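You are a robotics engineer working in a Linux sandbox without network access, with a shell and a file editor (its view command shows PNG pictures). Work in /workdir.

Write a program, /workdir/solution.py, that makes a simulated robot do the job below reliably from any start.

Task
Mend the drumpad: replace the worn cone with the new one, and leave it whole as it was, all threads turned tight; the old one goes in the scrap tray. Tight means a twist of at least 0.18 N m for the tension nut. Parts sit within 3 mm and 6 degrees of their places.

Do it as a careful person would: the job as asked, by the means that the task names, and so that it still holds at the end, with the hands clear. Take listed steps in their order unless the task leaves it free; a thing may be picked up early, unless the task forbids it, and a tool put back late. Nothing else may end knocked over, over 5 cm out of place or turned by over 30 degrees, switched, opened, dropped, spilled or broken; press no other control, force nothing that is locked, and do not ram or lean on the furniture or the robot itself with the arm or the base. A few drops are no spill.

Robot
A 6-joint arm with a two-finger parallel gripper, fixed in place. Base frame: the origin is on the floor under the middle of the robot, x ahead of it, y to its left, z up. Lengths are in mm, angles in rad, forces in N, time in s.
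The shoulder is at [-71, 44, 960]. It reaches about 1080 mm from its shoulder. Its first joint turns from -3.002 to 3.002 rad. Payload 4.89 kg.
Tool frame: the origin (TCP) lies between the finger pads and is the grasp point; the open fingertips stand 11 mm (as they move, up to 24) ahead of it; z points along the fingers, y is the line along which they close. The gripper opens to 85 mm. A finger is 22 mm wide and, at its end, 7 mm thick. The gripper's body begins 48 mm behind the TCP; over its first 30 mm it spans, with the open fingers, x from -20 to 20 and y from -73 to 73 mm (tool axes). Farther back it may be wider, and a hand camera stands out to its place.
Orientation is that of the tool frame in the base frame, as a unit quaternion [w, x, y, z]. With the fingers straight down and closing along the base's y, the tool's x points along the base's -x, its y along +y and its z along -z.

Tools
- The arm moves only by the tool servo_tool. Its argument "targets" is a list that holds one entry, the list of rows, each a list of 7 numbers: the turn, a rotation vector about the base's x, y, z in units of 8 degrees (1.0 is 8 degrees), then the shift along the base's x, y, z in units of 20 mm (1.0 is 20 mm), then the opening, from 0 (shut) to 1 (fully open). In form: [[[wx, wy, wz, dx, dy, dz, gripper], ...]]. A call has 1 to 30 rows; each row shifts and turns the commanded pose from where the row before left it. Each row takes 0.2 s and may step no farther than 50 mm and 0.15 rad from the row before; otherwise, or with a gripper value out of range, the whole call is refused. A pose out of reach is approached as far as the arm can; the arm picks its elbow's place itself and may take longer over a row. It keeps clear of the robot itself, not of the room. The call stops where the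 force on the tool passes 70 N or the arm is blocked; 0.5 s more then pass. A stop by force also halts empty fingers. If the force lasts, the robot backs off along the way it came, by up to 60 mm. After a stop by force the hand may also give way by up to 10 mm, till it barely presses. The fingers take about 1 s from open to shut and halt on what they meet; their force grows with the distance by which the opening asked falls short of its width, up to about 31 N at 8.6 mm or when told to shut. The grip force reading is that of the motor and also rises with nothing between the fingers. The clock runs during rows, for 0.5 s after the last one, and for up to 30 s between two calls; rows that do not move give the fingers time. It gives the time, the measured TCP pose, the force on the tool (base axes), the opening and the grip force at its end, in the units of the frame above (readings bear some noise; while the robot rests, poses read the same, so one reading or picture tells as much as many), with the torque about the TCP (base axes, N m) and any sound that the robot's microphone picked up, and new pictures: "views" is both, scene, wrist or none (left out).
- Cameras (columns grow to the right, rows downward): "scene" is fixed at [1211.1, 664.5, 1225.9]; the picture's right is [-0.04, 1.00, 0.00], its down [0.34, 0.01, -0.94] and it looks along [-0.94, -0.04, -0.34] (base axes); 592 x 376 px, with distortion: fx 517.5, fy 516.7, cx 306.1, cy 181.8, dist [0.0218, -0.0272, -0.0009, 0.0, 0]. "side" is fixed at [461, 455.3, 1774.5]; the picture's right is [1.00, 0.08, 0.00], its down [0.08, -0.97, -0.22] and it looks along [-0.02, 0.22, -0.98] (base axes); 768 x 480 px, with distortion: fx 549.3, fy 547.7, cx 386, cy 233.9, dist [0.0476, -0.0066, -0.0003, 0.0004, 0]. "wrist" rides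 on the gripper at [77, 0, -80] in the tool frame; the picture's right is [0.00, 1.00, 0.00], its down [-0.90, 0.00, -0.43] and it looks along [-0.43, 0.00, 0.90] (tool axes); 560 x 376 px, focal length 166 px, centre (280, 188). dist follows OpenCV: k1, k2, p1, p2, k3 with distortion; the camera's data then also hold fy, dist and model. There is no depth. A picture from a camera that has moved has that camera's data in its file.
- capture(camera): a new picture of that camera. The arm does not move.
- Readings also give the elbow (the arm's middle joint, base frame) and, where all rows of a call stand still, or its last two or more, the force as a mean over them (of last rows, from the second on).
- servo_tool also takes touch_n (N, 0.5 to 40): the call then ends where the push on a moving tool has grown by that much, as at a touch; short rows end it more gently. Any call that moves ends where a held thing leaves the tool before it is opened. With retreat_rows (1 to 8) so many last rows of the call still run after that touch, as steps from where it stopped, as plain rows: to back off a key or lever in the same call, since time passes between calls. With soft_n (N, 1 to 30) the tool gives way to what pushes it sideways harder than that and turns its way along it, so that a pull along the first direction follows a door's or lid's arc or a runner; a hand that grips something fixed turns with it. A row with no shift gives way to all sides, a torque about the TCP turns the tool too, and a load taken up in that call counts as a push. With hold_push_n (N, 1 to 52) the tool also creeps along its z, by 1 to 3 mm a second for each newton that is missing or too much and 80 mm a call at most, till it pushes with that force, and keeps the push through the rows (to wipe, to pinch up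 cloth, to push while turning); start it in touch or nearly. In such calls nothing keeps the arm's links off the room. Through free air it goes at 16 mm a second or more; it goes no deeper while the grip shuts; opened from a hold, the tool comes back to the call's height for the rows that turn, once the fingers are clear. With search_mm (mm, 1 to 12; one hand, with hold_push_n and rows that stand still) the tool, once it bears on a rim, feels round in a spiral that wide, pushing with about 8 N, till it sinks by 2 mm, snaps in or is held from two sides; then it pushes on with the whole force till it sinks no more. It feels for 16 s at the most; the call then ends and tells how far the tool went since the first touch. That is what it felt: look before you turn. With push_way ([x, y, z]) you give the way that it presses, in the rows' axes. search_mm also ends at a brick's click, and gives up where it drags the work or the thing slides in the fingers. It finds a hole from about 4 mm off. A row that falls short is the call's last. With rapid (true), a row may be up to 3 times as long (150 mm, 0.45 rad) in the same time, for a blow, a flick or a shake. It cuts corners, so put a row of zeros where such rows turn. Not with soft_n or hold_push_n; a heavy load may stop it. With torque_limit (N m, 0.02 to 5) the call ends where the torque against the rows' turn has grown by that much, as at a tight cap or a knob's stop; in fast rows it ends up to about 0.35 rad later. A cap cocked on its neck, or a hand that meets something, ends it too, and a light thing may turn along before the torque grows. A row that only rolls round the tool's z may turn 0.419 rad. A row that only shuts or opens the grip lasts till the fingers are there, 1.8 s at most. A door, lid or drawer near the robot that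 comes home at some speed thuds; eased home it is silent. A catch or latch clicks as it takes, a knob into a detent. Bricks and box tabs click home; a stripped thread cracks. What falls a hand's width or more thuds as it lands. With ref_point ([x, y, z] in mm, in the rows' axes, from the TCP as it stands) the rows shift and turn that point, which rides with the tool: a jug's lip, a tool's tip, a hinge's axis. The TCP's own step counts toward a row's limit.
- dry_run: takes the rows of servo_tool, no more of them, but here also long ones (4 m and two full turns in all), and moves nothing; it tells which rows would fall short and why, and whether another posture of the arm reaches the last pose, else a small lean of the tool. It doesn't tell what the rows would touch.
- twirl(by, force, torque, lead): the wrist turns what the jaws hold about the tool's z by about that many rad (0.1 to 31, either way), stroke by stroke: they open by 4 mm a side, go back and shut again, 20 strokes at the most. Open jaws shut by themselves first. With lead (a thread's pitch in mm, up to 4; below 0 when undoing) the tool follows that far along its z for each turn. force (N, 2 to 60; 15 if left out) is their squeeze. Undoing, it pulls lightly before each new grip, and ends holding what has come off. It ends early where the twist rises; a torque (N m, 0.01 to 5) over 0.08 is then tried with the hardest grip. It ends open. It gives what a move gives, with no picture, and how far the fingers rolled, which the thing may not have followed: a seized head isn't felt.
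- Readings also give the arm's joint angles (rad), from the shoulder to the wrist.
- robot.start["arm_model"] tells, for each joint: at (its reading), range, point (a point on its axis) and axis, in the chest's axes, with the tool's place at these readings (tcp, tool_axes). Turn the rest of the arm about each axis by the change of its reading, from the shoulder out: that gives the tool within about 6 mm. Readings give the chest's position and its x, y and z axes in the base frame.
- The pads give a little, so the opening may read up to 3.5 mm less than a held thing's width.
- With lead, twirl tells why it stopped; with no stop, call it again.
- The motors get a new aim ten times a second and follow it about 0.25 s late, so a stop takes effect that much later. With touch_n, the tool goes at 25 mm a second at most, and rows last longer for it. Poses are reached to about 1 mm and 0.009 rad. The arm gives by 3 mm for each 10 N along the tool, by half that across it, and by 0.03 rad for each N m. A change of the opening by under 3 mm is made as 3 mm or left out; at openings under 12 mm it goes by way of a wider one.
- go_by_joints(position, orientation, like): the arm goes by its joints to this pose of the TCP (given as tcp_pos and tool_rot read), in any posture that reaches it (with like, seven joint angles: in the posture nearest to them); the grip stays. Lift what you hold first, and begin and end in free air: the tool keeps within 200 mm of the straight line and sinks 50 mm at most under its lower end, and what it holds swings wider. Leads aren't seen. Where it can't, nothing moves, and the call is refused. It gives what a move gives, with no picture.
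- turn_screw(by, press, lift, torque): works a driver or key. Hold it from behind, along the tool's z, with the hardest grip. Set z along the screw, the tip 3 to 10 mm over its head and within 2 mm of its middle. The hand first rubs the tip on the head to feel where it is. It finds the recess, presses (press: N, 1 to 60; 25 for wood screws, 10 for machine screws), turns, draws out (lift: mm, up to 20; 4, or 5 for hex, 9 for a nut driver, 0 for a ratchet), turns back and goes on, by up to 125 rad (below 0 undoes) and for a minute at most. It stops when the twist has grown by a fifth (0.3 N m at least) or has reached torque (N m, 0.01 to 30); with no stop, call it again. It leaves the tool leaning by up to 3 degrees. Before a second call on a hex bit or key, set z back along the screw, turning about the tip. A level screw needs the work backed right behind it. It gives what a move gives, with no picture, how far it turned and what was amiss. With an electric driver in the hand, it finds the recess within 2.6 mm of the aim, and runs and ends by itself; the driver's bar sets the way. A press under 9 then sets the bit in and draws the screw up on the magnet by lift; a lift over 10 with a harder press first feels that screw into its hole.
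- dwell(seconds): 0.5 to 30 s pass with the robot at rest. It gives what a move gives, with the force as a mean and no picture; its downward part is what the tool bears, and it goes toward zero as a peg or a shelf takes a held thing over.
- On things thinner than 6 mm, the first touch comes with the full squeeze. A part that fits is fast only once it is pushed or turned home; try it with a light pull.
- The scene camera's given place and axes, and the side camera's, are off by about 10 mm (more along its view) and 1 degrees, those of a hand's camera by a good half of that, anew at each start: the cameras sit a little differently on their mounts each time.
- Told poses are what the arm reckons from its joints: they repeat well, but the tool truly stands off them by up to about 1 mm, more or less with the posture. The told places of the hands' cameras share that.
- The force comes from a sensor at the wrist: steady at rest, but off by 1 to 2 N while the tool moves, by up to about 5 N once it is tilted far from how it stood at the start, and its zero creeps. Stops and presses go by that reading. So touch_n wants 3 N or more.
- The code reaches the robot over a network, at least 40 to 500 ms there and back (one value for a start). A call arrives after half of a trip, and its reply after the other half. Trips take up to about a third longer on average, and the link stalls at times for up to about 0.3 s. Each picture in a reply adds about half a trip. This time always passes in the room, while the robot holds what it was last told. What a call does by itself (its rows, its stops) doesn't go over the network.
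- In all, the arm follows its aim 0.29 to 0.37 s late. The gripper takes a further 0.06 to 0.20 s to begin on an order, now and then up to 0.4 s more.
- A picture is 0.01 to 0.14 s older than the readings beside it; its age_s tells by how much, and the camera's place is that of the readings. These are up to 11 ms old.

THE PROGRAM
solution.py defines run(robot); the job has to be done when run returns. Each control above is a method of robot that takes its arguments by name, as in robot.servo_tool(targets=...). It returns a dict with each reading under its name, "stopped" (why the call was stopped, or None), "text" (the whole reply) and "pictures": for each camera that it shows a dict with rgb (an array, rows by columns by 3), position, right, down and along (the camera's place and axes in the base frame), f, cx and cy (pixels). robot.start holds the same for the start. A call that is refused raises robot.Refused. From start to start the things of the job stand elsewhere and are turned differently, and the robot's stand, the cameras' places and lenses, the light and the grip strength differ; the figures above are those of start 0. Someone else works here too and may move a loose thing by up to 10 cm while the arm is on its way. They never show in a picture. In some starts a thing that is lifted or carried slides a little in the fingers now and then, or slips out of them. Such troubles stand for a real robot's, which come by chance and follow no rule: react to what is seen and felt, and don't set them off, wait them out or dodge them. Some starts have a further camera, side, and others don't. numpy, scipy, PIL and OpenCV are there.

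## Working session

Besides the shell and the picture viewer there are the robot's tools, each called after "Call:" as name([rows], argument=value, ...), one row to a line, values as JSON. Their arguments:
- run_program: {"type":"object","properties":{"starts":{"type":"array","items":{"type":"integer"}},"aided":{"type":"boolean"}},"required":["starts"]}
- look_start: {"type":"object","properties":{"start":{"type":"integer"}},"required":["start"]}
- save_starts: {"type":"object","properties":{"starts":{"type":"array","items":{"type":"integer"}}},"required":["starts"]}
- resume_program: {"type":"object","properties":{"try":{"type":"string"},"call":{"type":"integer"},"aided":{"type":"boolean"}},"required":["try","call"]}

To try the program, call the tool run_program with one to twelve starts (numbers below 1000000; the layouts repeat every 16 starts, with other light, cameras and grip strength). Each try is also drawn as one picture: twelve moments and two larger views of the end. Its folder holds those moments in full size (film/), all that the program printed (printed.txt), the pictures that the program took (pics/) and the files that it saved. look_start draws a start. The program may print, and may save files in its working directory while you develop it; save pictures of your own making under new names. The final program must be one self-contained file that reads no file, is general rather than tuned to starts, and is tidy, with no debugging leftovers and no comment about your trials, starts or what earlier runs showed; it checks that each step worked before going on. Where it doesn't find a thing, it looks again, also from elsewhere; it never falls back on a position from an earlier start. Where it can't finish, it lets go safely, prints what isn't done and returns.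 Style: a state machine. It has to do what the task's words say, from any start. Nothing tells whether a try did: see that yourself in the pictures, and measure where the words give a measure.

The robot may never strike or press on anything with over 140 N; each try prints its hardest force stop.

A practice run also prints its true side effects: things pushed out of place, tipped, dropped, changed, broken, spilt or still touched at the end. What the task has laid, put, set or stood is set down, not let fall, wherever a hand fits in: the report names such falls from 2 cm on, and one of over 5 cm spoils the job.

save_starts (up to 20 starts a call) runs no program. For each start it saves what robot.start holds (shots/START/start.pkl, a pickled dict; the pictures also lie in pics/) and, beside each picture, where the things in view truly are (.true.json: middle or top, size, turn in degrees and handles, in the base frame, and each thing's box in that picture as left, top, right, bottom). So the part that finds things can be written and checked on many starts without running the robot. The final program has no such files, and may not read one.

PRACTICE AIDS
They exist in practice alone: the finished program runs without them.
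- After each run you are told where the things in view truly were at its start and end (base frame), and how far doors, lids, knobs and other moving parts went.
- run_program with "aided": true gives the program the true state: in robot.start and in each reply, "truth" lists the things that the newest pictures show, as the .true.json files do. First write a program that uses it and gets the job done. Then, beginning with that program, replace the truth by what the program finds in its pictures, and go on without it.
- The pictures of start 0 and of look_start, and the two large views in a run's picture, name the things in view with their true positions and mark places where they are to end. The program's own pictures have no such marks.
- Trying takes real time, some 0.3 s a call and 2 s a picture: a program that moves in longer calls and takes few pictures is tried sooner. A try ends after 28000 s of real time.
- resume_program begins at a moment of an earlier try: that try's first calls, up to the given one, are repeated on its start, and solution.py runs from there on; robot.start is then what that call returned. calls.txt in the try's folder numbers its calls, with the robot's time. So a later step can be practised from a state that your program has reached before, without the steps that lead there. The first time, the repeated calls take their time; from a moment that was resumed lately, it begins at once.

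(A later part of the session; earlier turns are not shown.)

```bash
cd /workdir && cat src/h_job.py
```

```text
# ---------------------------------------------------------------- the job

class Job:
    """The state machine. Each state does one step, checks it and names the next state.

    An errand takes one thing to one place. Trouble leads to the state "recover", which may put further errands first.
    """

    DELIVERIES = {"table": "put_aside", "tray": "scrap_cone", "cup": "seat_cone", "drum": "fit_head", "stud": "start_nut"}

    def __init__(self, robot):
        self.robot, self.arm = robot, Arm(robot)
        self.errands = [(name, "table") for name in (*NUTS, "head")]
        self.errands += [("worn cone", "tray"), ("new cone", "cup"), ("head", "drum")] + [(name, "stud") for name in NUTS[::-1]]
        self.drum_leads, self.drum_foot, self.first_view = [], None, None
        self.mount, self.bench = np.zeros(6), None
        self.turns = dict.fromkeys(NUTS, 0.0)
        self.missing, self.just_found = {}, None
        self.held, self.grasp = None, None
        self.pinch, self.head_aside = None, None

    # ------------------------------------------------------------ moving and looking

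    def view(self):
        picture = self.robot.capture(camera="wrist")["pictures"]["wrist"]
        return View(picture, self.mount, self.arm.width)

    def room(self, place, axes, opening, skip=()):
        """How far the hand and the wrist are from the nearest thing at a pose; only the fingers may come near the table."""
        bench, hand, housings = self.bench, hand_points(opening), self.arm.housings(place, axes)
        points = place + hand @ axes.T
        over_table = np.maximum(housings[:, 2] - bench.table, -bench.inset(housings))
        return min(bench.gaps(points, skip).min(), points[hand[:, 2] < -20, 2].min() - bench.table - 6,
                   min(bench.gaps(housings).min(), over_table.min()) - 70)

    def clear(self, place, axes):
        load = self.bench.gaps(self.load_at(place, axes).points()).min() if self.held else np.inf
        return min(self.room(place, axes, max(self.arm.width, self.arm.opening)), load) > 9

    def travel(self, goal, axes):
        """Goes up, across and down to a pose, and carries a load no higher than it has to."""
        arm = self.arm
        pivot = self.grasp[0] if self.held else np.zeros(3)
        stops = [(arm.aim, arm.aim_axes), (goal, axes)]
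        if length(goal[:2] - arm.aim[:2]) > 6 or length(turn_between(arm.aim_axes, axes)) > 0.2:
            for z in self.bench.table + np.arange(CARRY_HEIGHT if self.held else TRAVEL_HEIGHT, SAFE_HEIGHT + 60, 10):
                tops = [(arm.within_reach(at(place, z), way) if place[2] < z else place, way) for place, way in stops]
                if all(self.clear(*pose) for pose in tops + arm.line(*tops, 12.0, pivot)):
                    break
            else:
                raise Trouble("the hand has no free way")
            stops[1:1] = [top for top, stop in zip(tops, stops) if top[0][2] > stop[0][2]]
        poses = []
        for start, end in zip(stops, stops[1:]):
            poses += arm.line(start, end, 35.0, pivot) + [end] * (0 if end is stops[-1] else 2)
        arm.follow(poses)

    def look_from(self, xy, height, wrist):
        arm = self.arm
        arm.opening = 85.0
        axes = attitude(arm.heading_for(xy, wrist))
        place = arm.within_reach(self.bench.point(xy, height), axes)
        while not self.clear(place, axes) and place[2] < self.bench.table + SAFE_HEIGHT:
            place = arm.within_reach(place + at(-8 * unit(self.bench.back), 8.0), axes)
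        self.travel(place, axes)
        return self.view()

    def look_round(self, xy, height, wrists=(-1.57, 1.57)):
        return [self.look_from(xy, height, wrist) for wrist in sorted(wrists, reverse=bool(self.arm.wrist > 0))]

    # ------------------------------------------------------------ holding

    def load_at(self, place, axes):
        return self.held.posed(place + axes @ self.grasp[0], axes @ self.grasp[1])

    def hand_for(self, load):
        axes = load.axes @ self.grasp[1].T
        return load.middle - axes @ self.grasp[0], axes

    def hold(self, thing):
        self.bench.remove(thing.name)
        self.held, self.grasp = thing, ((thing.middle - self.arm.place) @ self.arm.axes, self.arm.axes.T @ thing.axes)

    def check_grip(self):
        if not self.arm.holds():
            raise Trouble("the %s left the fingers" % self.held.name)

    def lower(self, place, axes, above):
        """Takes the open hand down to a grip from some way above it."""
        self.arm.settle(place + UP * above, axes)
        if self.arm.feel(place[2], 6.0, 4.5):
            raise Trouble("the fingers met something on their way down")
        self.arm.trust_reading()
        self.arm.settle(place, axes, 0.6)

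    def set_down(self, load, above, below):
        """Lowers the held thing until it touches, and says how far above the expected height that was."""
        place, axes = self.hand_for(load)
        self.arm.settle(place + UP * above, axes, 0.4)
        touched = self.arm.feel(place[2] - below, 3.5, 1.2)
        self.check_grip()
        if touched and self.arm.place[2] > place[2] + above - 1:
            touched = self.arm.feel(place[2] - below, 3.5, 1.2)
        if not touched:
            raise Trouble("nothing bears the %s" % self.held.name)
        return self.arm.place[2] - place[2]

    def release(self, thing, opening, rise):
        self.arm.grip(opening)
        self.held = None
        self.bench.put(thing)
        self.arm.trust_reading()
        self.arm.move(self.arm.within_reach(self.arm.aim + UP * rise, self.arm.aim_axes, 2.0), step=15.0)

    def lose(self, thing):
        self.bench.remove(thing.name)
        self.turns.pop(thing.name, None)
        self.missing[thing.name] = thing
        return "choose"

    def done(self):
        del self.errands[0]
        return "choose"

    # ------------------------------------------------------------ getting to know the bench

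    def find_drum(self):
        arm = self.arm
        if not self.drum_leads:
            places = grid(arm.base, 1100, 4.0)
            cameras = [View(picture) for name, picture in self.robot.start["pictures"].items() if name != "wrist"]
            score = sum(ndimage.maximum_filter(ring_score(view, places, USUAL_TABLE + 73), 13) for view in cameras)
            score = ndimage.uniform_filter(score, 13) * (length(places - arm.base) > arm.STAND_RADIUS)
            for _ in range(4):
                self.drum_leads.append(peak(score, places)[0])
                score *= length(places - self.drum_leads[-1]) > 150
        near = self.drum_leads.pop(0)
        arm.opening = 85.0
        radius, z = max(length(arm.place[:2] - arm.base), 530.0), max(arm.place[2], USUAL_TABLE + SAFE_HEIGHT)
        arm.move(arm.within_reach(at(arm.place, z), arm.aim_axes))
        arm.move(arm.within_reach(at(arm.base + radius * unit(bearing(arm.place[:2] - arm.base)), z), arm.aim_axes))
        stand = arm.base + min(radius, 750.0) * unit(bearing(near - arm.base))
        arm.swing(at(stand, z), attitude(arm.heading_for(stand, -np.pi / 2)))
        self.mount = np.zeros(6)
        self.first_view = self.view()
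        middle, score = find_spot(self.first_view, near, USUAL_TABLE + MESH_HEIGHT, 140)
        if score < 0.3:
            raise Trouble("the drum is not in view")
        self.drum_foot = at(middle, USUAL_TABLE)
        return "measure_drum"

    def measure_drum(self):
        arm, foot = self.arm, self.drum_foot
        home = arm.homeward(foot)
        views = []
        for way, offset, height, wrist in ((0, 40, 320, -1.57), (0, 40, 320, 1.57), (1.57, 90, 205, 1.57),
                                           (0, -25, 160, 0.0), (-1.57, 90, 205, -1.57), (0, 60, 175, -2.6)):
            xy = foot[:2] + offset * unit(home + way)
            axes = attitude(arm.heading_for(xy, wrist))
            arm.move(arm.within_reach(at(xy, foot[2] + height), axes), axes)
            views.append(self.view())
        fit = DrumFit(views, foot)
        self.note("drum", fit.values, fit.support(0), fit.support(3, 4, 5))
        if fit.support(0) < 0.3 or fit.support(3, 4, 5) < 0.9:
            raise Trouble("the drum's outline is not clear")
        top = min((ring[0] for ring in fit.rings(fit.values)[3:]), key=lambda top: length(top[:2] - arm.base))
        arm.opening = 0.0
        arm.move(top + UP * 60, attitude(arm.heading_for(top, -2.6)))
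        arm.settle(top + UP * (fingertips(0) + 20), arm.aim_axes, 1.0)
        if not arm.feel(top[2] + fingertips(0) - 20, 3.5, 1.2):
            raise Trouble("no nut is felt where one is seen")
        fit.set_table(arm.place[2] - fingertips(0) - NUT_TOP)
        arm.move(arm.aim + UP * 30)
        self.mount = fit.values[:6]
        self.first_view.remount(self.mount)
        bench = self.bench = Bench(fit, [self.first_view] + views)
        self.note("bench", bench.table, bench.foot, bench.slant, bench.left, bench.front, bench.right)
        bench.put(bench.whole_head)
        for name in NUTS:
            bench.put(self.on_stud(name, 0.0))
        for thing in (Tray("tray", bench.point(bench.centre)), Cone("new cone", "blue").resting(bench.point(bench.centre))):
            found, score = self.sightings(thing, views[:2])[0]
            self.note("first", found.name, found.middle, score)
            bench.put(found)
            if score < thing.CLEAR:
                self.lose(found)
        return "choose"

    def sightings(self, thing, views):
        """Poses that a thing may have, each with its score, the best first."""
        found = [thing.recognised(views, place, half) for place, half in self.bench.leads(thing, views)]
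        return sorted(found + [(thing, -1.0)], key=lambda sighting: -sighting[1])

    def search(self):
        """Looks for a missing thing, first where it was and then from other places, and takes a close look at what turns up."""
        bench, thing = self.bench, next(iter(self.missing.values()))
        for xy in (thing.middle[:2], bench.beside(-150, -20), bench.beside(20, -110), bench.beside(140, 30)):
            views = self.look_round(xy, SEARCH_HEIGHT)
            if thing.name in NUTS and self.on_stud(thing.name, THREAD_LENGTH).fitted(views, 1)[1] > 2 * thing.CLEAR:
                self.turns[thing.name] = THREAD_LENGTH / PITCH
                return self.found(self.on_stud(thing.name, THREAD_LENGTH))
            for rough, score in self.sightings(thing, views)[:2]:
                self.note("lead", rough.name, rough.middle, rough.tilt, score)
                if score > thing.CLEAR / 2:
                    place = bench.floor(rough.middle) if isinstance(thing, Piece) else bench.point(rough.middle)
                    found, score = rough.recognised(self.look_round(place, TRAVEL_HEIGHT, (-2.1, 0.0, 2.1)), place, 15)
                    self.note("close", found.middle, found.tilt, found.way, score)
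                    if score > thing.CLEAR:
                        return self.found(found)
        raise Trouble("the %s is nowhere to be seen" % thing.name)

    def found(self, thing):
        del self.missing[thing.name]
        self.bench.put(thing)
        self.just_found = thing.name
        return "choose"

    def choose(self):
        if self.missing:
            return "search"
        if not self.errands:
            return "inspect"
        name, goal = self.errands[0]
        if name == "head":
            return "make_room" if goal == "table" else "take_head"
        if name in self.turns:
            return "undo_nut" if goal == "table" else "drive_nut"
        if self.bench.things[name].resting_tilt() and goal != "table":
            self.errands.insert(0, (name, "table"))
        return "take_piece"

    # ------------------------------------------------------------ loose nuts and cones

    def grips(self, piece):
        """Poses of the hand that can take a piece, each with its merit and with the piece as the hand sees it."""
        arm, tilt = self.arm, piece.resting_tilt()
        height, between_pads, _, leans = piece.HOLDS[tilt]
        in_cup = length(piece.middle[:2] - self.bench.centre) < 5 and piece.middle[2] < self.bench.table + HEAD_FOOT
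        target = piece.point(height) + UP * (4.5 if in_cup else 0.0)
        headings = piece.way + np.array([np.pi, 0.0]) if piece.lies() else arm.heading_for(target, np.arange(-14, 15) * 0.2)
        for lean, (index, heading) in product(leans, enumerate(headings)):
            backward = piece.lies() and index > 0
            axes = leaning(heading, lean)
            place = target - axes @ between_pads
            if not (backward and lean < -0.4) and arm.reaches(place, axes, 45):
                room = self.room(place, axes, piece.OPENING, (piece.name, "cup") if in_cup else (piece.name,))
                merit = min(room, 14) - 14 * abs(lean - leans[0]) - 5 * backward - 0.2 * abs(arm.wrist_for(place, axes) - arm.wrist)
                if room > -3:
                    way = piece.way if piece.lies() else heading
                    yield merit, place, axes, piece.posed(piece.middle, turn(UP * (way - piece.way)) @ piece.axes)

    def take_piece(self):
        arm, (name, goal) = self.arm, self.errands[0]
        grips = list(self.grips(self.bench.things[name]))
        if not grips:
            raise Trouble("the hand has no room at the %s" % name)
        merit, place, axes, piece = max(grips, key=lambda grip: grip[0])
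        above = piece.points()[:, 2].max() + 6 - (place + hand_points(piece.OPENING) @ axes.T)[:, 2].min()
        arm.opening = piece.OPENING
        self.travel(place + UP * above, axes)
        arm.settle(place + UP * above, axes, 1.0)
        seen, score = piece.adjusted([self.view()], 4, 0.25)
        self.note("hover", name, merit, split(axes)[1], seen.middle - piece.middle, score)
        agrees, just_found = score > piece.FAINT and length(seen.middle - piece.middle) < 3.5, self.just_found == name
        self.just_found = None
        if agrees and not just_found:
            place, piece = place + (seen.middle - piece.middle) / 2, piece.posed((seen.middle + piece.middle) / 2, piece.axes)
        elif not just_found:
            return self.lose(piece)
        self.lower(place, axes, above)
        arm.grip(piece.SQUEEZE)
        if not arm.holds() or abs(arm.width - piece.HOLDS[piece.resting_tilt()][2]) > 4.5:
            raise Trouble("the grip on the %s reads %.1f mm" % (name, arm.width))
        self.hold(piece.posed(piece.middle - arm.axes[:, 1] * ((piece.middle - arm.place) @ arm.axes[:, 1]), piece.axes))
        arm.move(arm.aim + UP * 14, step=7.0)
        self.check_grip()
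        return self.DELIVERIES[goal]

    def ways_to_put(self, place, tilt, skip=()):
        """Poses in which the held piece can be let go at a place, each with the room that the hand has there."""
        for way in all_round(30):
            load = self.held.resting(place, tilt, way)
            pose = self.hand_for(load)
            if self.arm.reaches(*pose, 50):
                room = self.room(*pose, self.held.OPENING, skip)
                yield min(room, 16) - 0.5 * abs(self.arm.wrist_for(*pose) - self.arm.wrist), load

    def spot_aside(self):
        """The pose for the held piece on the table: upright if this grip allows it, else so that the next grip gets further."""
        bench, piece = self.bench, self.held
        places, gaps = bench.spots(18, 32)
        if ("head", "table") in self.errands and self.head_aside is None:
            self.plan_head()
        free = length(places - self.head_aside.middle[:2]) > 150 if ("head", "table") in self.errands or "worn cone" in bench.things and self.head_is_aside() else np.ones(len(places), bool)
        cost = length(places - self.arm.place[:2]) / 8 - np.minimum(gaps, 36) - np.minimum(bench.inset(places), 70) / 3
        places = places[free][np.argsort(cost[free])]
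        for tilt in [tilt for tilt in piece.LET_GO_TILTS if tilt < piece.tilt - 0.3] + [piece.resting_tilt()]:
            if self.room(*self.hand_for(piece.resting(bench.point(bench.centre), tilt)), piece.OPENING, bench.posts) < 8 and False:
                continue
            for xy in places[:240:2]:
                for room, load in sorted(self.ways_to_put(bench.point(xy), tilt), key=lambda way: -way[0])[:6]:
                    at_rest = load.resting(bench.point(xy), load.resting_tilt(), load.way)
                    if room > 8 and (not load.resting_tilt() or any(grip[0] > 9 for grip in self.grips(at_rest))):
                        return load, at_rest
        raise Trouble("the table has no room for the %s" % piece.name)
```

```bash
cd /workdir && cat dev/src_v1/h_job.py
```

```text
# ---------------------------------------------------------------- the job

class Job:
    """The state machine. Each state does one step, checks it and names the next state."""

    def __init__(self, robot):
        self.robot, self.arm = robot, Arm(robot)
        self.mount, self.bench = np.zeros(6), None
        self.foot = None
        self.views = []
        self.tray = None
        self.cones = {}
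        self.head = None
        self.nuts = [None] * 3
        self.turns = [0.0] * 3
        self.k = 0
        self.held = None

    # ------------------------------------------------------------ moving and looking

    def view(self):
        picture = self.robot.capture(camera="wrist")["pictures"]["wrist"]
        return View(picture, self.mount, self.arm.width)

    def travel(self, goal, axes, pivot=(0.0, 0.0, 0.0)):
        """Goes up, across and down to a pose."""
        arm, top = self.arm, self.bench.table + TRAVEL_HEIGHT
        stops = [(arm.aim, arm.aim_axes)]
        if length(goal[:2] - arm.aim[:2]) > 6 or length(turn_between(arm.aim_axes, axes)) > 0.2:
            stops += [(arm.within_reach(at(place, top), way), way) for place, way in (stops[0], (goal, axes)) if place[2] < top - 3]
        stops.append((goal, axes))
        poses = []
        for start, end in zip(stops, stops[1:]):
            poses += arm.line(start, end, 35.0, pivot) + [end] * (end is not stops[-1])
        arm.follow(poses)

    def look_from(self, xy, height, wrist):
        arm = self.arm
        axes = attitude(arm.heading_for(xy, np.clip(wrap(wrist), -2.7, 2.7)))
        arm.opening = 85.0
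        self.travel(arm.within_reach(self.bench.point(xy, height), axes), axes)
        return self.view()

    def grasp_axes(self, place, opening, skip, leans=(0.0, 0.12, 0.22, 0.35, 0.5, -0.22, -0.35, -0.5)):
        """The tool axes with which the hand has the most room at a place and reaches it from above."""
        arm, best, best_score = self.arm, None, -np.inf
        for lean, wrist in product(leans, np.arange(-14, 15) * 0.2):
            axes = leaning(arm.heading_for(place, wrist), lean)
            if best_score < 14 - 20 * abs(lean) and min(arm.reach_left(place + UP * rise, axes) for rise in (0, 45)) > 6:
                room = self.bench.room(place, axes, opening, skip)
                score = min(room, 14) - 20 * abs(lean) - 0.3 * abs(wrist - arm.wrist)
                if room > -3 and score > best_score:
                    best, best_score = axes, score
        if best is None:
            raise Trouble("no pose has room for the hand")
        return best

    def lower(self, place, axes, clear):
        """Takes the open hand down to a grip from some way above it."""
        self.arm.settle(place + UP * clear, axes)
        if self.arm.feel(place[2], 7.0, 4.5):
            raise Trouble("the fingers met something on their way down")
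        self.arm.trust_reading()
        self.arm.settle(place, axes, 0.6)

    def close_on(self, name, opening, least, most):
        self.arm.grip(opening)
        if not least < self.arm.width < most:
            raise Trouble("the grip on the %s reads %.1f mm" % (name, self.arm.width))
        self.held, self.held_widths = name, (least, most)

    def check_grip(self):
        if not self.held_widths[0] < self.arm.width < self.held_widths[1]:
            name, self.held = self.held, None
            raise Trouble("the %s left the fingers" % name)

    def set_down(self, place, axes, above=9.0, below=7.0):
        """Lowers the held thing until it touches, and says how far above the expected height that was."""
        self.arm.settle(place + UP * above, axes)
        self.check_grip()
        if not self.arm.feel(place[2] - below, 3.5, 1.2):
            self.check_grip()
            raise Trouble("nothing bears the %s" % self.held)
        return self.arm.place[2] - place[2]

    def release(self, opening, rise):
        self.arm.grip(opening)
        self.held = None
        self.arm.trust_reading()
        self.arm.move(self.arm.aim + UP * rise, step=15.0)

    # ------------------------------------------------------------ getting to know the bench

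    def find_drum(self):
        arm = self.arm
        places = grid(arm.base, 1100, 4.0)
        cameras = [View(picture) for name, picture in self.robot.start["pictures"].items() if name != "wrist"]
        score = sum(ndimage.maximum_filter(ring_score(view, places, USUAL_TABLE + 73), 13) for view in cameras)
        near = peak(ndimage.uniform_filter(score, 13), places)[0]
        arm.opening = 85.0
        radius, z = max(length(arm.place[:2] - arm.base), 530.0), max(arm.place[2], USUAL_TABLE + SAFE_HEIGHT)
        arm.move(at(arm.place, z))
        arm.move(at(arm.base + radius * unit(bearing(arm.place[:2] - arm.base)), z))
        stand = arm.base + radius * unit(bearing(near - arm.base))
        arm.swing(at(stand, z), attitude(arm.heading_for(stand, -np.pi / 2)))
        self.views = [self.view()]
        middle, score = find_spot(self.views[0], near, USUAL_TABLE + MESH_HEIGHT, 140)
        if score < 0.3:
            raise Trouble("the drum is not in view")
        self.foot = at(middle, USUAL_TABLE)
        return "measure_drum"

    def measure_drum(self):
        arm, foot = self.arm, self.foot
        home = arm.homeward(foot)
        views = []
        for way, offset, height, wrist in ((0, 40, SURVEY_HEIGHT + 25, -1.57), (0, 40, SURVEY_HEIGHT + 25, 1.57), (1.57, 90, 205, 1.57),
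                                           (0, -25, 160, 0.0), (-1.57, 90, 205, -1.57), (0, 60, 175, -2.6)):
            xy = foot[:2] + offset * unit(home + way)
            axes = attitude(arm.heading_for(xy, wrist))
            arm.move(arm.within_reach(at(xy, foot[2] + height), axes), axes)
            views.append(self.view())
        fit = DrumFit(views, foot)
        if fit.support(0) < 0.3 or fit.support(3, 4, 5) < 0.9:
            raise Trouble("the drum's outline is not clear")
        top = min((ring[0] for ring in fit.rings(fit.values)[3:]), key=lambda top: length(top[:2] - arm.base))
        arm.opening = 0.0
        arm.move(top + UP * 60, attitude(arm.heading_for(top, -2.6)))
        arm.settle(top + UP * (fingertips(0) + 20), arm.aim_axes, 1.0)
        if not arm.feel(top[2] + fingertips(0) - 20, 3.5, 1.2):
            raise Trouble("no nut is felt where one is seen")
        fit.set_table(arm.place[2] - fingertips(0) - NUT_TOP)
        arm.move(arm.aim + UP * 30)
        self.mount = fit.values[:6]
        self.views += views
        self.views[0].remount(self.mount)
        bench = self.bench = Bench(fit, self.views)
        self.put_head(bench.point(bench.centre, MESH_HEIGHT), bench.back)
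        for k, stud in enumerate(bench.studs):
            self.put_nut(k, bench.point(stud, NUT_TOP))
        self.note_loose_things(views[:2])
        self.views = []
        return "undo_nut"

    def put_head(self, mesh, ear):
        self.head = mesh, ear
        self.bench.posts["head"] = head_posts(mesh, ear, self.bench.table)

    def put_nut(self, k, top):
        self.nuts[k] = top
        self.bench.posts["nut %d" % k] = posts(top[:2], NUT_RADIUS + 1, top[2] - self.bench.table)

    def put_cone(self, name, foot):
        self.cones[name] = foot
        self.bench.posts[name] = posts(foot[:2], 18, foot[2] - self.bench.table + 30)

    def fit_tray(self, views):
        bench = self.bench
        for near in bench.patches(views, "red", 15, 2500)[:2]:
            def shape(values):
                return tray_points(values[:2], values[2], bench.table)

            outlines = [Silhouette(view, tint(view, bench.cast, "red"), shape([*near, 0]), bench.hidden(view, ("tray", "worn cone")))
                        for view in views]
            values, off = fit_solid(outlines, shape, [[*near, yaw] for yaw in (0, 0.5, 1.0)])
            if off < 1.8:
                self.tray, bench.posts["tray"] = values[:2], tray_posts(values[:2], values[2])
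                return True
        return False

    def fit_cone(self, name, views, near):
        bench = self.bench

        def shape(xy):
            return cone_points(at(xy, near[2]), UP)

        colour = "blue" if name == "new cone" else "ochre"
        outlines = [Silhouette(view, tint(view, bench.cast, colour), shape(near[:2]), bench.hidden(view, (name,))) for view in views]
        xy, off = fit_solid(outlines, shape, [near[:2]])
        if off < 1.5:
            self.put_cone(name, at(xy, near[2]))
        return off < 1.5

    def note_loose_things(self, views):
        self.fit_tray(views)
        for near in self.bench.patches(views, "blue", 15, 300)[:1]:
            self.put_cone("new cone", self.bench.point(near))
            self.fit_cone("new cone", views, self.cones["new cone"])

    # ------------------------------------------------------------ the nuts

    def stroke(self, k):
        """The lean and the range of the last joint with which a nut is turned fastest."""
        arm, bench = self.arm, self.bench
        place = bench.point(bench.studs[k], NUT_TOP + NUT_GRIP)
        wrists, plans = np.arange(-20, 21) * 0.1425, []
        for lean in (0.0, 0.14, 0.2, 0.28, 0.36):
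            poses = [leaning(arm.heading_for(place, wrist), lean) for wrist in wrists]
            fine = [arm.reach_left(place + UP * 10, axes) > 4.5
                    and bench.room(place, axes, NUT_OPENING, ("nut %d" % k, "head", "drum")) > 9 for axes in poses]
            for (run,) in ndimage.find_objects(ndimage.label(fine)[0]):
                low, high = wrists[run][[0, -1]]
                plans.append(((high - low) / (3 + (high - low) * (2.8 if lean else 1.0)) - 0.1 * lean, lean, low, high))
        if not plans or max(plans)[0] < 0.1:
            raise Trouble("the hand can't turn at a nut")
        return max(plans)[1:]

    def nut_pose(self, k, lean, wrist):
        place = self.bench.point(self.bench.studs[k], NUT_TOP + NUT_GRIP + min(self.turns[k] * PITCH, THREAD_LENGTH))
        return place, leaning(self.arm.heading_for(place, wrist), lean)

    def regrip_nut(self, k, lean, wrist):
        """Opens, turns the hand back and closes on the nut again."""
        arm = self.arm
        if not arm.roll(wrist - arm.wrist, first=[arm.grip_row(NUT_OPENING)]):
            raise Trouble("the hand can't turn back")
        self.held = None
        arm.trust_reading()
        place, axes = self.nut_pose(k, lean, wrist)
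        if length((arm.place - place) * (1, 1, 0.4)) > 0.6 or length(split(arm.axes)[1] - split(axes)[1]) > 0.012:
            arm.settle(place, axes)

    def undo_nut(self):
        arm, k = self.arm, self.k
        lean, low, high = self.stroke(k)
        place, axes = self.nut_pose(k, lean, high)
        arm.opening = NUT_OPENING
        self.travel(arm.within_reach(place + UP * 26, axes, 2.0), axes)
        self.lower(place, axes, 20.0)
        while self.turns[k] < 2 * THREAD_LENGTH / PITCH:
            start = arm.wrist
            ran = arm.roll(low - start, (start - low) / TAU * PITCH, first=[arm.grip_row(0.0)], torque_limit=1.0)
            if not ran or not 22 < arm.width < 28:
                raise Trouble("a nut does not turn")
            self.turns[k] += (start - arm.wrist) / TAU
            if self.turns[k] * PITCH > THREAD_LENGTH - 0.1 and not arm.feel(arm.place[2] + 6, 6.0, 1.2):
                self.held, self.held_widths = "nut", (22, 28)
                del self.bench.posts["nut %d" % k]
                arm.feel(arm.place[2] + 10, 12.0, 2.5)
                self.check_grip()
                self.nut_drop = arm.place[2] - (self.bench.table + NUT_TOP - NUT_LENGTH + THREAD_LENGTH + 16)
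                return "park_nut"
            self.regrip_nut(k, lean, high)
        raise Trouble("a nut does not come off")

    def nut_spot(self, lean):
        arm, bench = self.arm, self.bench
        places, gaps = bench.spots(NUT_RADIUS, 28)
        keep = length(places - self.head_spot()[0]) > 150
        places, gaps = places[keep], gaps[keep]
        cost = length(places - bench.studs[self.k]) / 12 - np.minimum(gaps, 42) - np.minimum(bench.inset(places), 55) / 3
        for xy in places[np.argsort(cost)]:
            place = bench.point(xy, NUT_LENGTH + NUT_GRIP)
            if arm.reach_left(place + UP * 100, attitude(0.0)) > 12:
                axes = self.grasp_axes(place, NUT_OPENING + 8, (), (lean,))
                if bench.room(place, axes, NUT_OPENING + 8) > 10:
                    return place, axes
        raise Trouble("the table has no room for a nut")

    def park_nut(self):
        place, axes = self.nut_spot(self.lean())
        self.travel(place + UP * 30, axes)
        if self.set_down(place, axes) > 6:
            raise Trouble("something is in the nut's way")
        self.put_nut(self.k, self.bench.point(self.arm.place, NUT_LENGTH))
        self.release(NUT_OPENING + 8, 50)
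        fit = NutFit([self.view()], self.nuts[self.k])
        self.note("parked", fit.values - self.nuts[self.k], fit.support(0))
        self.k += 1
        return "undo_nut" if self.k < 3 else "take_head"

    def lean(self):
        heading, tilt = split(self.arm.aim_axes)
        lean = tilt[:2] @ unit(heading + np.pi / 2)
        return lean if abs(lean) > 0.05 else 0.0

    def take_nut(self):
        arm, k = self.arm, self.k
        lean, name = self.stroke(k)[0], "nut %d" % k
        place = self.nuts[k] + UP * NUT_GRIP
        axes = self.grasp_axes(place, NUT_OPENING + 8, (name,), (lean,))
        arm.opening = NUT_OPENING + 8
        self.travel(place + UP * 42, axes)
        fit = NutFit([self.view()], self.nuts[k])
        self.note("nut seen", fit.values - self.nuts[k], fit.support(0))
        self.put_nut(k, fit.values)
        self.lower(self.nuts[k] + UP * NUT_GRIP, axes, 24.0)
        self.close_on("nut", 0.0, 22, 28)
        self.nut_in_hand = (self.nuts[k] - arm.place) @ arm.axes * (1, 0, 1)
        del self.bench.posts[name]
        arm.move(arm.aim + UP * 20, step=10.0)
        self.check_grip()
        return "start_nut"

    def start_nut(self):
        arm, k = self.arm, self.k
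        lean, low, high = self.stroke(k)
        self.turns[k] = THREAD_LENGTH / PITCH
        place, axes = self.nut_pose(k, lean, low)
        place = place - UP * NUT_GRIP - axes @ self.nut_in_hand
        self.travel(arm.within_reach(place + UP * 18, axes, 2.0), axes)
        arm.settle(place + UP * 14, axes, 0.35)
        high_by = self.set_down(place, axes, 14.0, 5.0)
        self.note("nut on stud", high_by, arm.place[:2] - place[:2])
        if high_by > 4:
            arm.send([arm.row()] * 5, hold_push_n=8, search_mm=4, push_way=(-UP).tolist())
            self.note("searched", arm.place - place)
            if arm.place[2] - place[2] > 4:
                raise Trouble("a nut does not find its stud")
        self.put_nut(k, self.bench.point(self.bench.studs[k], NUT_TOP + THREAD_LENGTH))
        return "drive_nut"

    def drive_nut(self):
        arm, k = self.arm, self.k
        lean, low, high = self.stroke(k)
        while self.turns[k] > -3:
            start = arm.wrist
            first = [arm.grip_row(0.0), arm.row(-UP * 0.8)]
            ran = arm.roll(high - start, (start - high) / TAU * PITCH, first=first, torque_limit=0.1)
            self.turns[k] -= (arm.wrist - start) / TAU
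            if not 22 < arm.width < 28:
                raise Trouble("the grip on a nut is lost")
            if not ran:
                self.note("seated", self.turns[k], arm.twist)
                return "tighten_nut"
            self.regrip_nut(k, lean, low)
        raise Trouble("a nut does not reach its seat")

    def tighten_nut(self):
        arm, k = self.arm, self.k
        lean, low, high = self.stroke(k)
        self.turns[k] = 0.0
        self.regrip_nut(k, lean, np.clip(arm.wrist - 0.3, low, max(low, high - 1.2)))
        arm.rest()
        idle = arm.twist
        arm.grip(0.0)
        for _ in range(12):
            arm.roll(np.clip((TIGHT + 0.03 - abs(arm.twist - idle)) / 1.3, 0.04, 0.14), pace=0.07)
            self.note("twist", arm.wrist, arm.twist - idle)
            if abs(arm.twist - idle) > TIGHT:
                break
        else:
            raise Trouble("a nut does not get tight")
        self.put_nut(k, self.bench.point(self.bench.studs[k], NUT_TOP))
        self.release(NUT_OPENING, 22)
        self.k -= 1
        return "take_nut" if self.k >= 0 else "inspect"

    # ------------------------------------------------------------ the hoop and the head

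    def pinch_pose(self, mesh, ear, pinch, lean=0.0):
        """The pose of the hand that holds hoop and head beside an ear, with the camera over that ear."""
        third, side = pinch
        way = ear + THIRDS[third] - side * np.pi / 6
        return at(mesh[:2] + PINCH_RADIUS * unit(way), mesh[2] + PINCH_HEIGHT - MESH_HEIGHT), leaning(way + side * np.pi / 2, lean)

    def pinch_room(self, mesh, ear, pinch):
        place, axes = self.pinch_pose(mesh, ear, pinch)
        if abs(self.arm.wrist_for(place, axes)) > 2.7 or self.arm.reach_left(at(place, self.bench.table + TRAVEL_HEIGHT), axes) < 12:
            return -np.inf
        return self.bench.room(place, axes, PINCH_OPENING, ("head", "nut 0", "nut 1", "nut 2") if mesh[2] > self.bench.table + 40 else ("head",))

    def head_spot(self, pinch=None):
        """Where the head is laid aside, and how it is turned there."""
        bench = self.bench
        if pinch is None:
            pinch = self.best_pinch([(bench.point(bench.centre, MESH_HEIGHT), bench.back)])
        places, gaps = bench.spots(HOOP_RADIUS, 50, ("head",))
        cost = length(places - bench.centre) / 15 - np.minimum(gaps, 25) - np.minimum(bench.inset(places), 105) / 4
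        for xy in places[np.argsort(cost)]:
            mesh = bench.point(xy, MESH_HEIGHT - HEAD_FOOT)
            if length(xy - self.arm.base) < 960:
                for change in sorted(np.arange(-12, 12) * TAU / 24, key=abs):
                    ears = circle(bench.point(xy), STUD_CIRCLE, bench.back + change + THIRDS)
                    if bench.gaps(ears, ("head",)).min() > 22 and self.pinch_room(mesh, bench.back + change, pinch) > 12:
                        return xy, bench.back + change
        raise Trouble("the table has no room for the head")

    def best_pinch(self, poses):
        on_drum = self.bench.point(self.bench.centre, MESH_HEIGHT), self.bench.back

        def merit(pinch):
            spare = self.arm.reach_left(*self.pinch_pose(*on_drum, pinch))
            return min(min(self.pinch_room(*pose, pinch) for pose in poses), 8) + spare / 100

        pinch = max(product(range(3), (-1, 1)), key=merit)
        if merit(pinch) < 0:
            raise Trouble("the hand has no room at the hoop")
        return pinch

    def see_held_head(self):
        """Measures how hoop and head sit in the hand."""
        arm = self.arm
        mesh, axes = arm.place + arm.axes @ self.head_in_hand[0], arm.axes @ self.head_in_hand[1]
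        ear, tilt = split(axes @ np.diag([1.0, -1.0, -1.0]))
        fit = HeadFit([self.view()], [*mesh, *tilt[:2], ear], [4, 4, 4, 0.06, 0.06, 0.02]).refine((6, 4, 2, 1.5), 4).find_ears(0.08)
        self.note("held head", fit.values - fit.guess, fit.values[3:5], [fit.support(k) for k in range(10)])
        if fit.support(0) < 0.3:
            raise Trouble("the head is not in the hand")
        mesh, axes = fit.frame()
        self.head_in_hand = (mesh - arm.place) @ arm.axes, arm.axes.T @ axes

    def hand_for_head(self, mesh, ear):
        axes = turn(UP * ear) @ self.head_in_hand[1].T
        return mesh - axes @ self.head_in_hand[0], axes

    def take_head(self):
        arm, bench = self.arm, self.bench
        on_drum = bench.point(bench.centre, MESH_HEIGHT), bench.back
        parked = self.head[0][2] < bench.table + 30
        if parked:
            mesh, ear = self.head
            views = [self.look_from(mesh, TRAVEL_HEIGHT, wrist) for wrist in (-1.2, 1.2)]
            mesh = at(find_spot(views[1], mesh, mesh[2], 130)[0], mesh[2])
            fit = HeadFit(views, [*mesh, 0, 0, ear], [4, 4, 0.3, 0.003, 0.003, 0.1]).refine((3, 1.5), 4).find_ears(TAU / 6)
            self.note("parked head", fit.values[:3] - self.head[0], fit.values[3:5], fit.values[5] - ear, [fit.support(k) for k in range(10)])
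            self.put_head(fit.values[:3], fit.values[5])
        self.pinch = self.best_pinch([on_drum, self.head])
        place, axes = self.pinch_pose(*self.head, self.pinch)
        arm.opening = PINCH_OPENING
        self.travel(place + UP * 24, axes)
        self.lower(place, axes, 16.0)
        self.close_on("head", 0.0, 7.8, 12.5)
        self.head_in_hand = (self.head[0] - arm.place) @ arm.axes, arm.axes.T @ turn(UP * self.head[1])
        del bench.posts["head"]
        if arm.feel(place[2] + 36, 14.0, 3.0):
            raise Trouble("the hoop sticks")
        self.check_grip()
        self.see_held_head()
        return "fit_head" if parked else "park_head"

    def park_head(self):
        arm = self.arm
        xy, ear = self.head_spot(self.pinch)
        mesh = self.bench.point(xy, MESH_HEIGHT - HEAD_FOOT)
        place, axes = self.hand_for_head(mesh, ear)
        self.travel(place + UP * 60, axes, self.head_in_hand[0])
        arm.move(place + UP * 14, axes, step=12.0)
        high_by = self.set_down(place, axes, 14.0)
        self.note("head down", high_by)
        if high_by > 7:
            raise Trouble("something is in the head's way")
        self.put_head(mesh, ear)
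        self.release(PINCH_OPENING, 30)
        self.put_cone("worn cone", self.bench.point(self.bench.centre, SEAT_HEIGHT))
        self.cone = "worn cone"
        return "take_cone"

    def fit_head(self):
        arm, bench = self.arm, self.bench
        mesh = bench.point(bench.centre, MESH_HEIGHT)
        place, axes = self.hand_for_head(mesh, bench.back)
        self.travel(place + UP * 42, axes, self.head_in_hand[0])
        self.check_grip()
        self.see_held_head()
        place, axes = self.hand_for_head(mesh, bench.back)
        arm.settle(place + UP * 27, axes, 0.35)
        high_by = self.set_down(place, axes, 27.0, 5.0)
        self.note("head on", high_by, arm.place[:2] - place[:2], turn_between(axes, arm.axes))
        self.see_held_head()
        if high_by > 3:
            arm.send([arm.row()] * 5, hold_push_n=8, search_mm=3)
            self.note("searched", arm.place - place)
            if arm.place[2] - place[2] > 3:
                raise Trouble("the hoop does not go on")
        self.put_head(mesh, bench.back)
        self.release(PINCH_OPENING, 30)
        fit = HeadFit([self.look_from(bench.centre, TRAVEL_HEIGHT, arm.wrist)], [*mesh, 0, 0, bench.back], [4, 4, 4, 0.05, 0.05, 0.001]).refine((5, 3, 1.5), 4)
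        self.note("head seated", fit.values - fit.guess, [fit.support(k) for k in range(4)])
        self.k = 2
        return "take_nut"

    # ------------------------------------------------------------ the cones

    def take_cone(self):
        arm, bench, name = self.arm, self.bench, self.cone
        if name == "worn cone":
            self.fit_tray([self.look_from(self.tray, 200, arm.wrist)])
        place = self.cones[name] + UP * CONE_GRIP
        axes = self.grasp_axes(place, CONE_OPENING, (name,))
        arm.opening = CONE_OPENING
        self.travel(arm.within_reach(at(place, bench.table + 125), axes), axes)
        before = self.cones[name]
        seen = self.fit_cone(name, [self.view()], self.cones[name])
        self.note(name, seen, self.cones[name] - before)
        place = self.cones[name] + UP * CONE_GRIP
        self.lower(place, axes, 36.0)
        self.close_on(name, CONE_SQUEEZE, CONE_SQUEEZE + 0.7, 38)
        self.cone_in_hand = (self.cones[name] - arm.place) @ arm.axes * (1, 0, 1)
        del bench.posts[name]
        arm.move(arm.aim + UP * 25, step=8.0)
        self.check_grip()
        self.view()
        return "scrap_cone" if name == "worn cone" else "seat_cone"

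    def put_cone_at(self, foot):
        axes = self.grasp_axes(foot + UP * CONE_GRIP, CONE_OPENING - 5, (), (self.lean(),))
        place = foot - axes @ self.cone_in_hand
        self.travel(place + UP * 45, axes)
        self.view()
        high_by = self.set_down(place, axes)
        self.note("cone down", high_by)
        self.put_cone(self.cone, foot)
        self.release(CONE_OPENING - 5, 60)
        seen = self.fit_cone(self.cone, [self.view()], foot)
        self.note("cone put", seen, self.cones[self.cone] - foot)

    def scrap_cone(self):
        self.put_cone_at(self.bench.point(self.tray, TRAY_FLOOR))
        self.cone = "new cone"
        return "take_cone"

    def seat_cone(self):
        self.put_cone_at(self.bench.point(self.bench.centre, SEAT_HEIGHT))
        return "take_head"

    # ------------------------------------------------------------ the end

    def inspect(self):
        views = [self.look_from(self.bench.centre, 190, wrist) for wrist in (-1.4, 1.4)]
        for top in self.nuts:
            fit = NutFit(views, top, (2, 2, 4))
            self.note("final nut", fit.values - top, fit.support(0))
        self.look_from(self.bench.centre, SAFE_HEIGHT, 0.0)
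        return None

    def note(self, *what):
        print("%4.0f" % self.arm.reply["clock"], *[np.round(item, 3) if not isinstance(item, (str, bool, np.bool_)) else item for item in what])

    def work(self, state="find_drum"):
        while state:
            self.state = state
            try:
                state = getattr(self, state)()
            except Trouble as trouble:
                print("Trouble in %s: %s" % (state, trouble))
                return


def run(robot):
    Job(robot).work()
```

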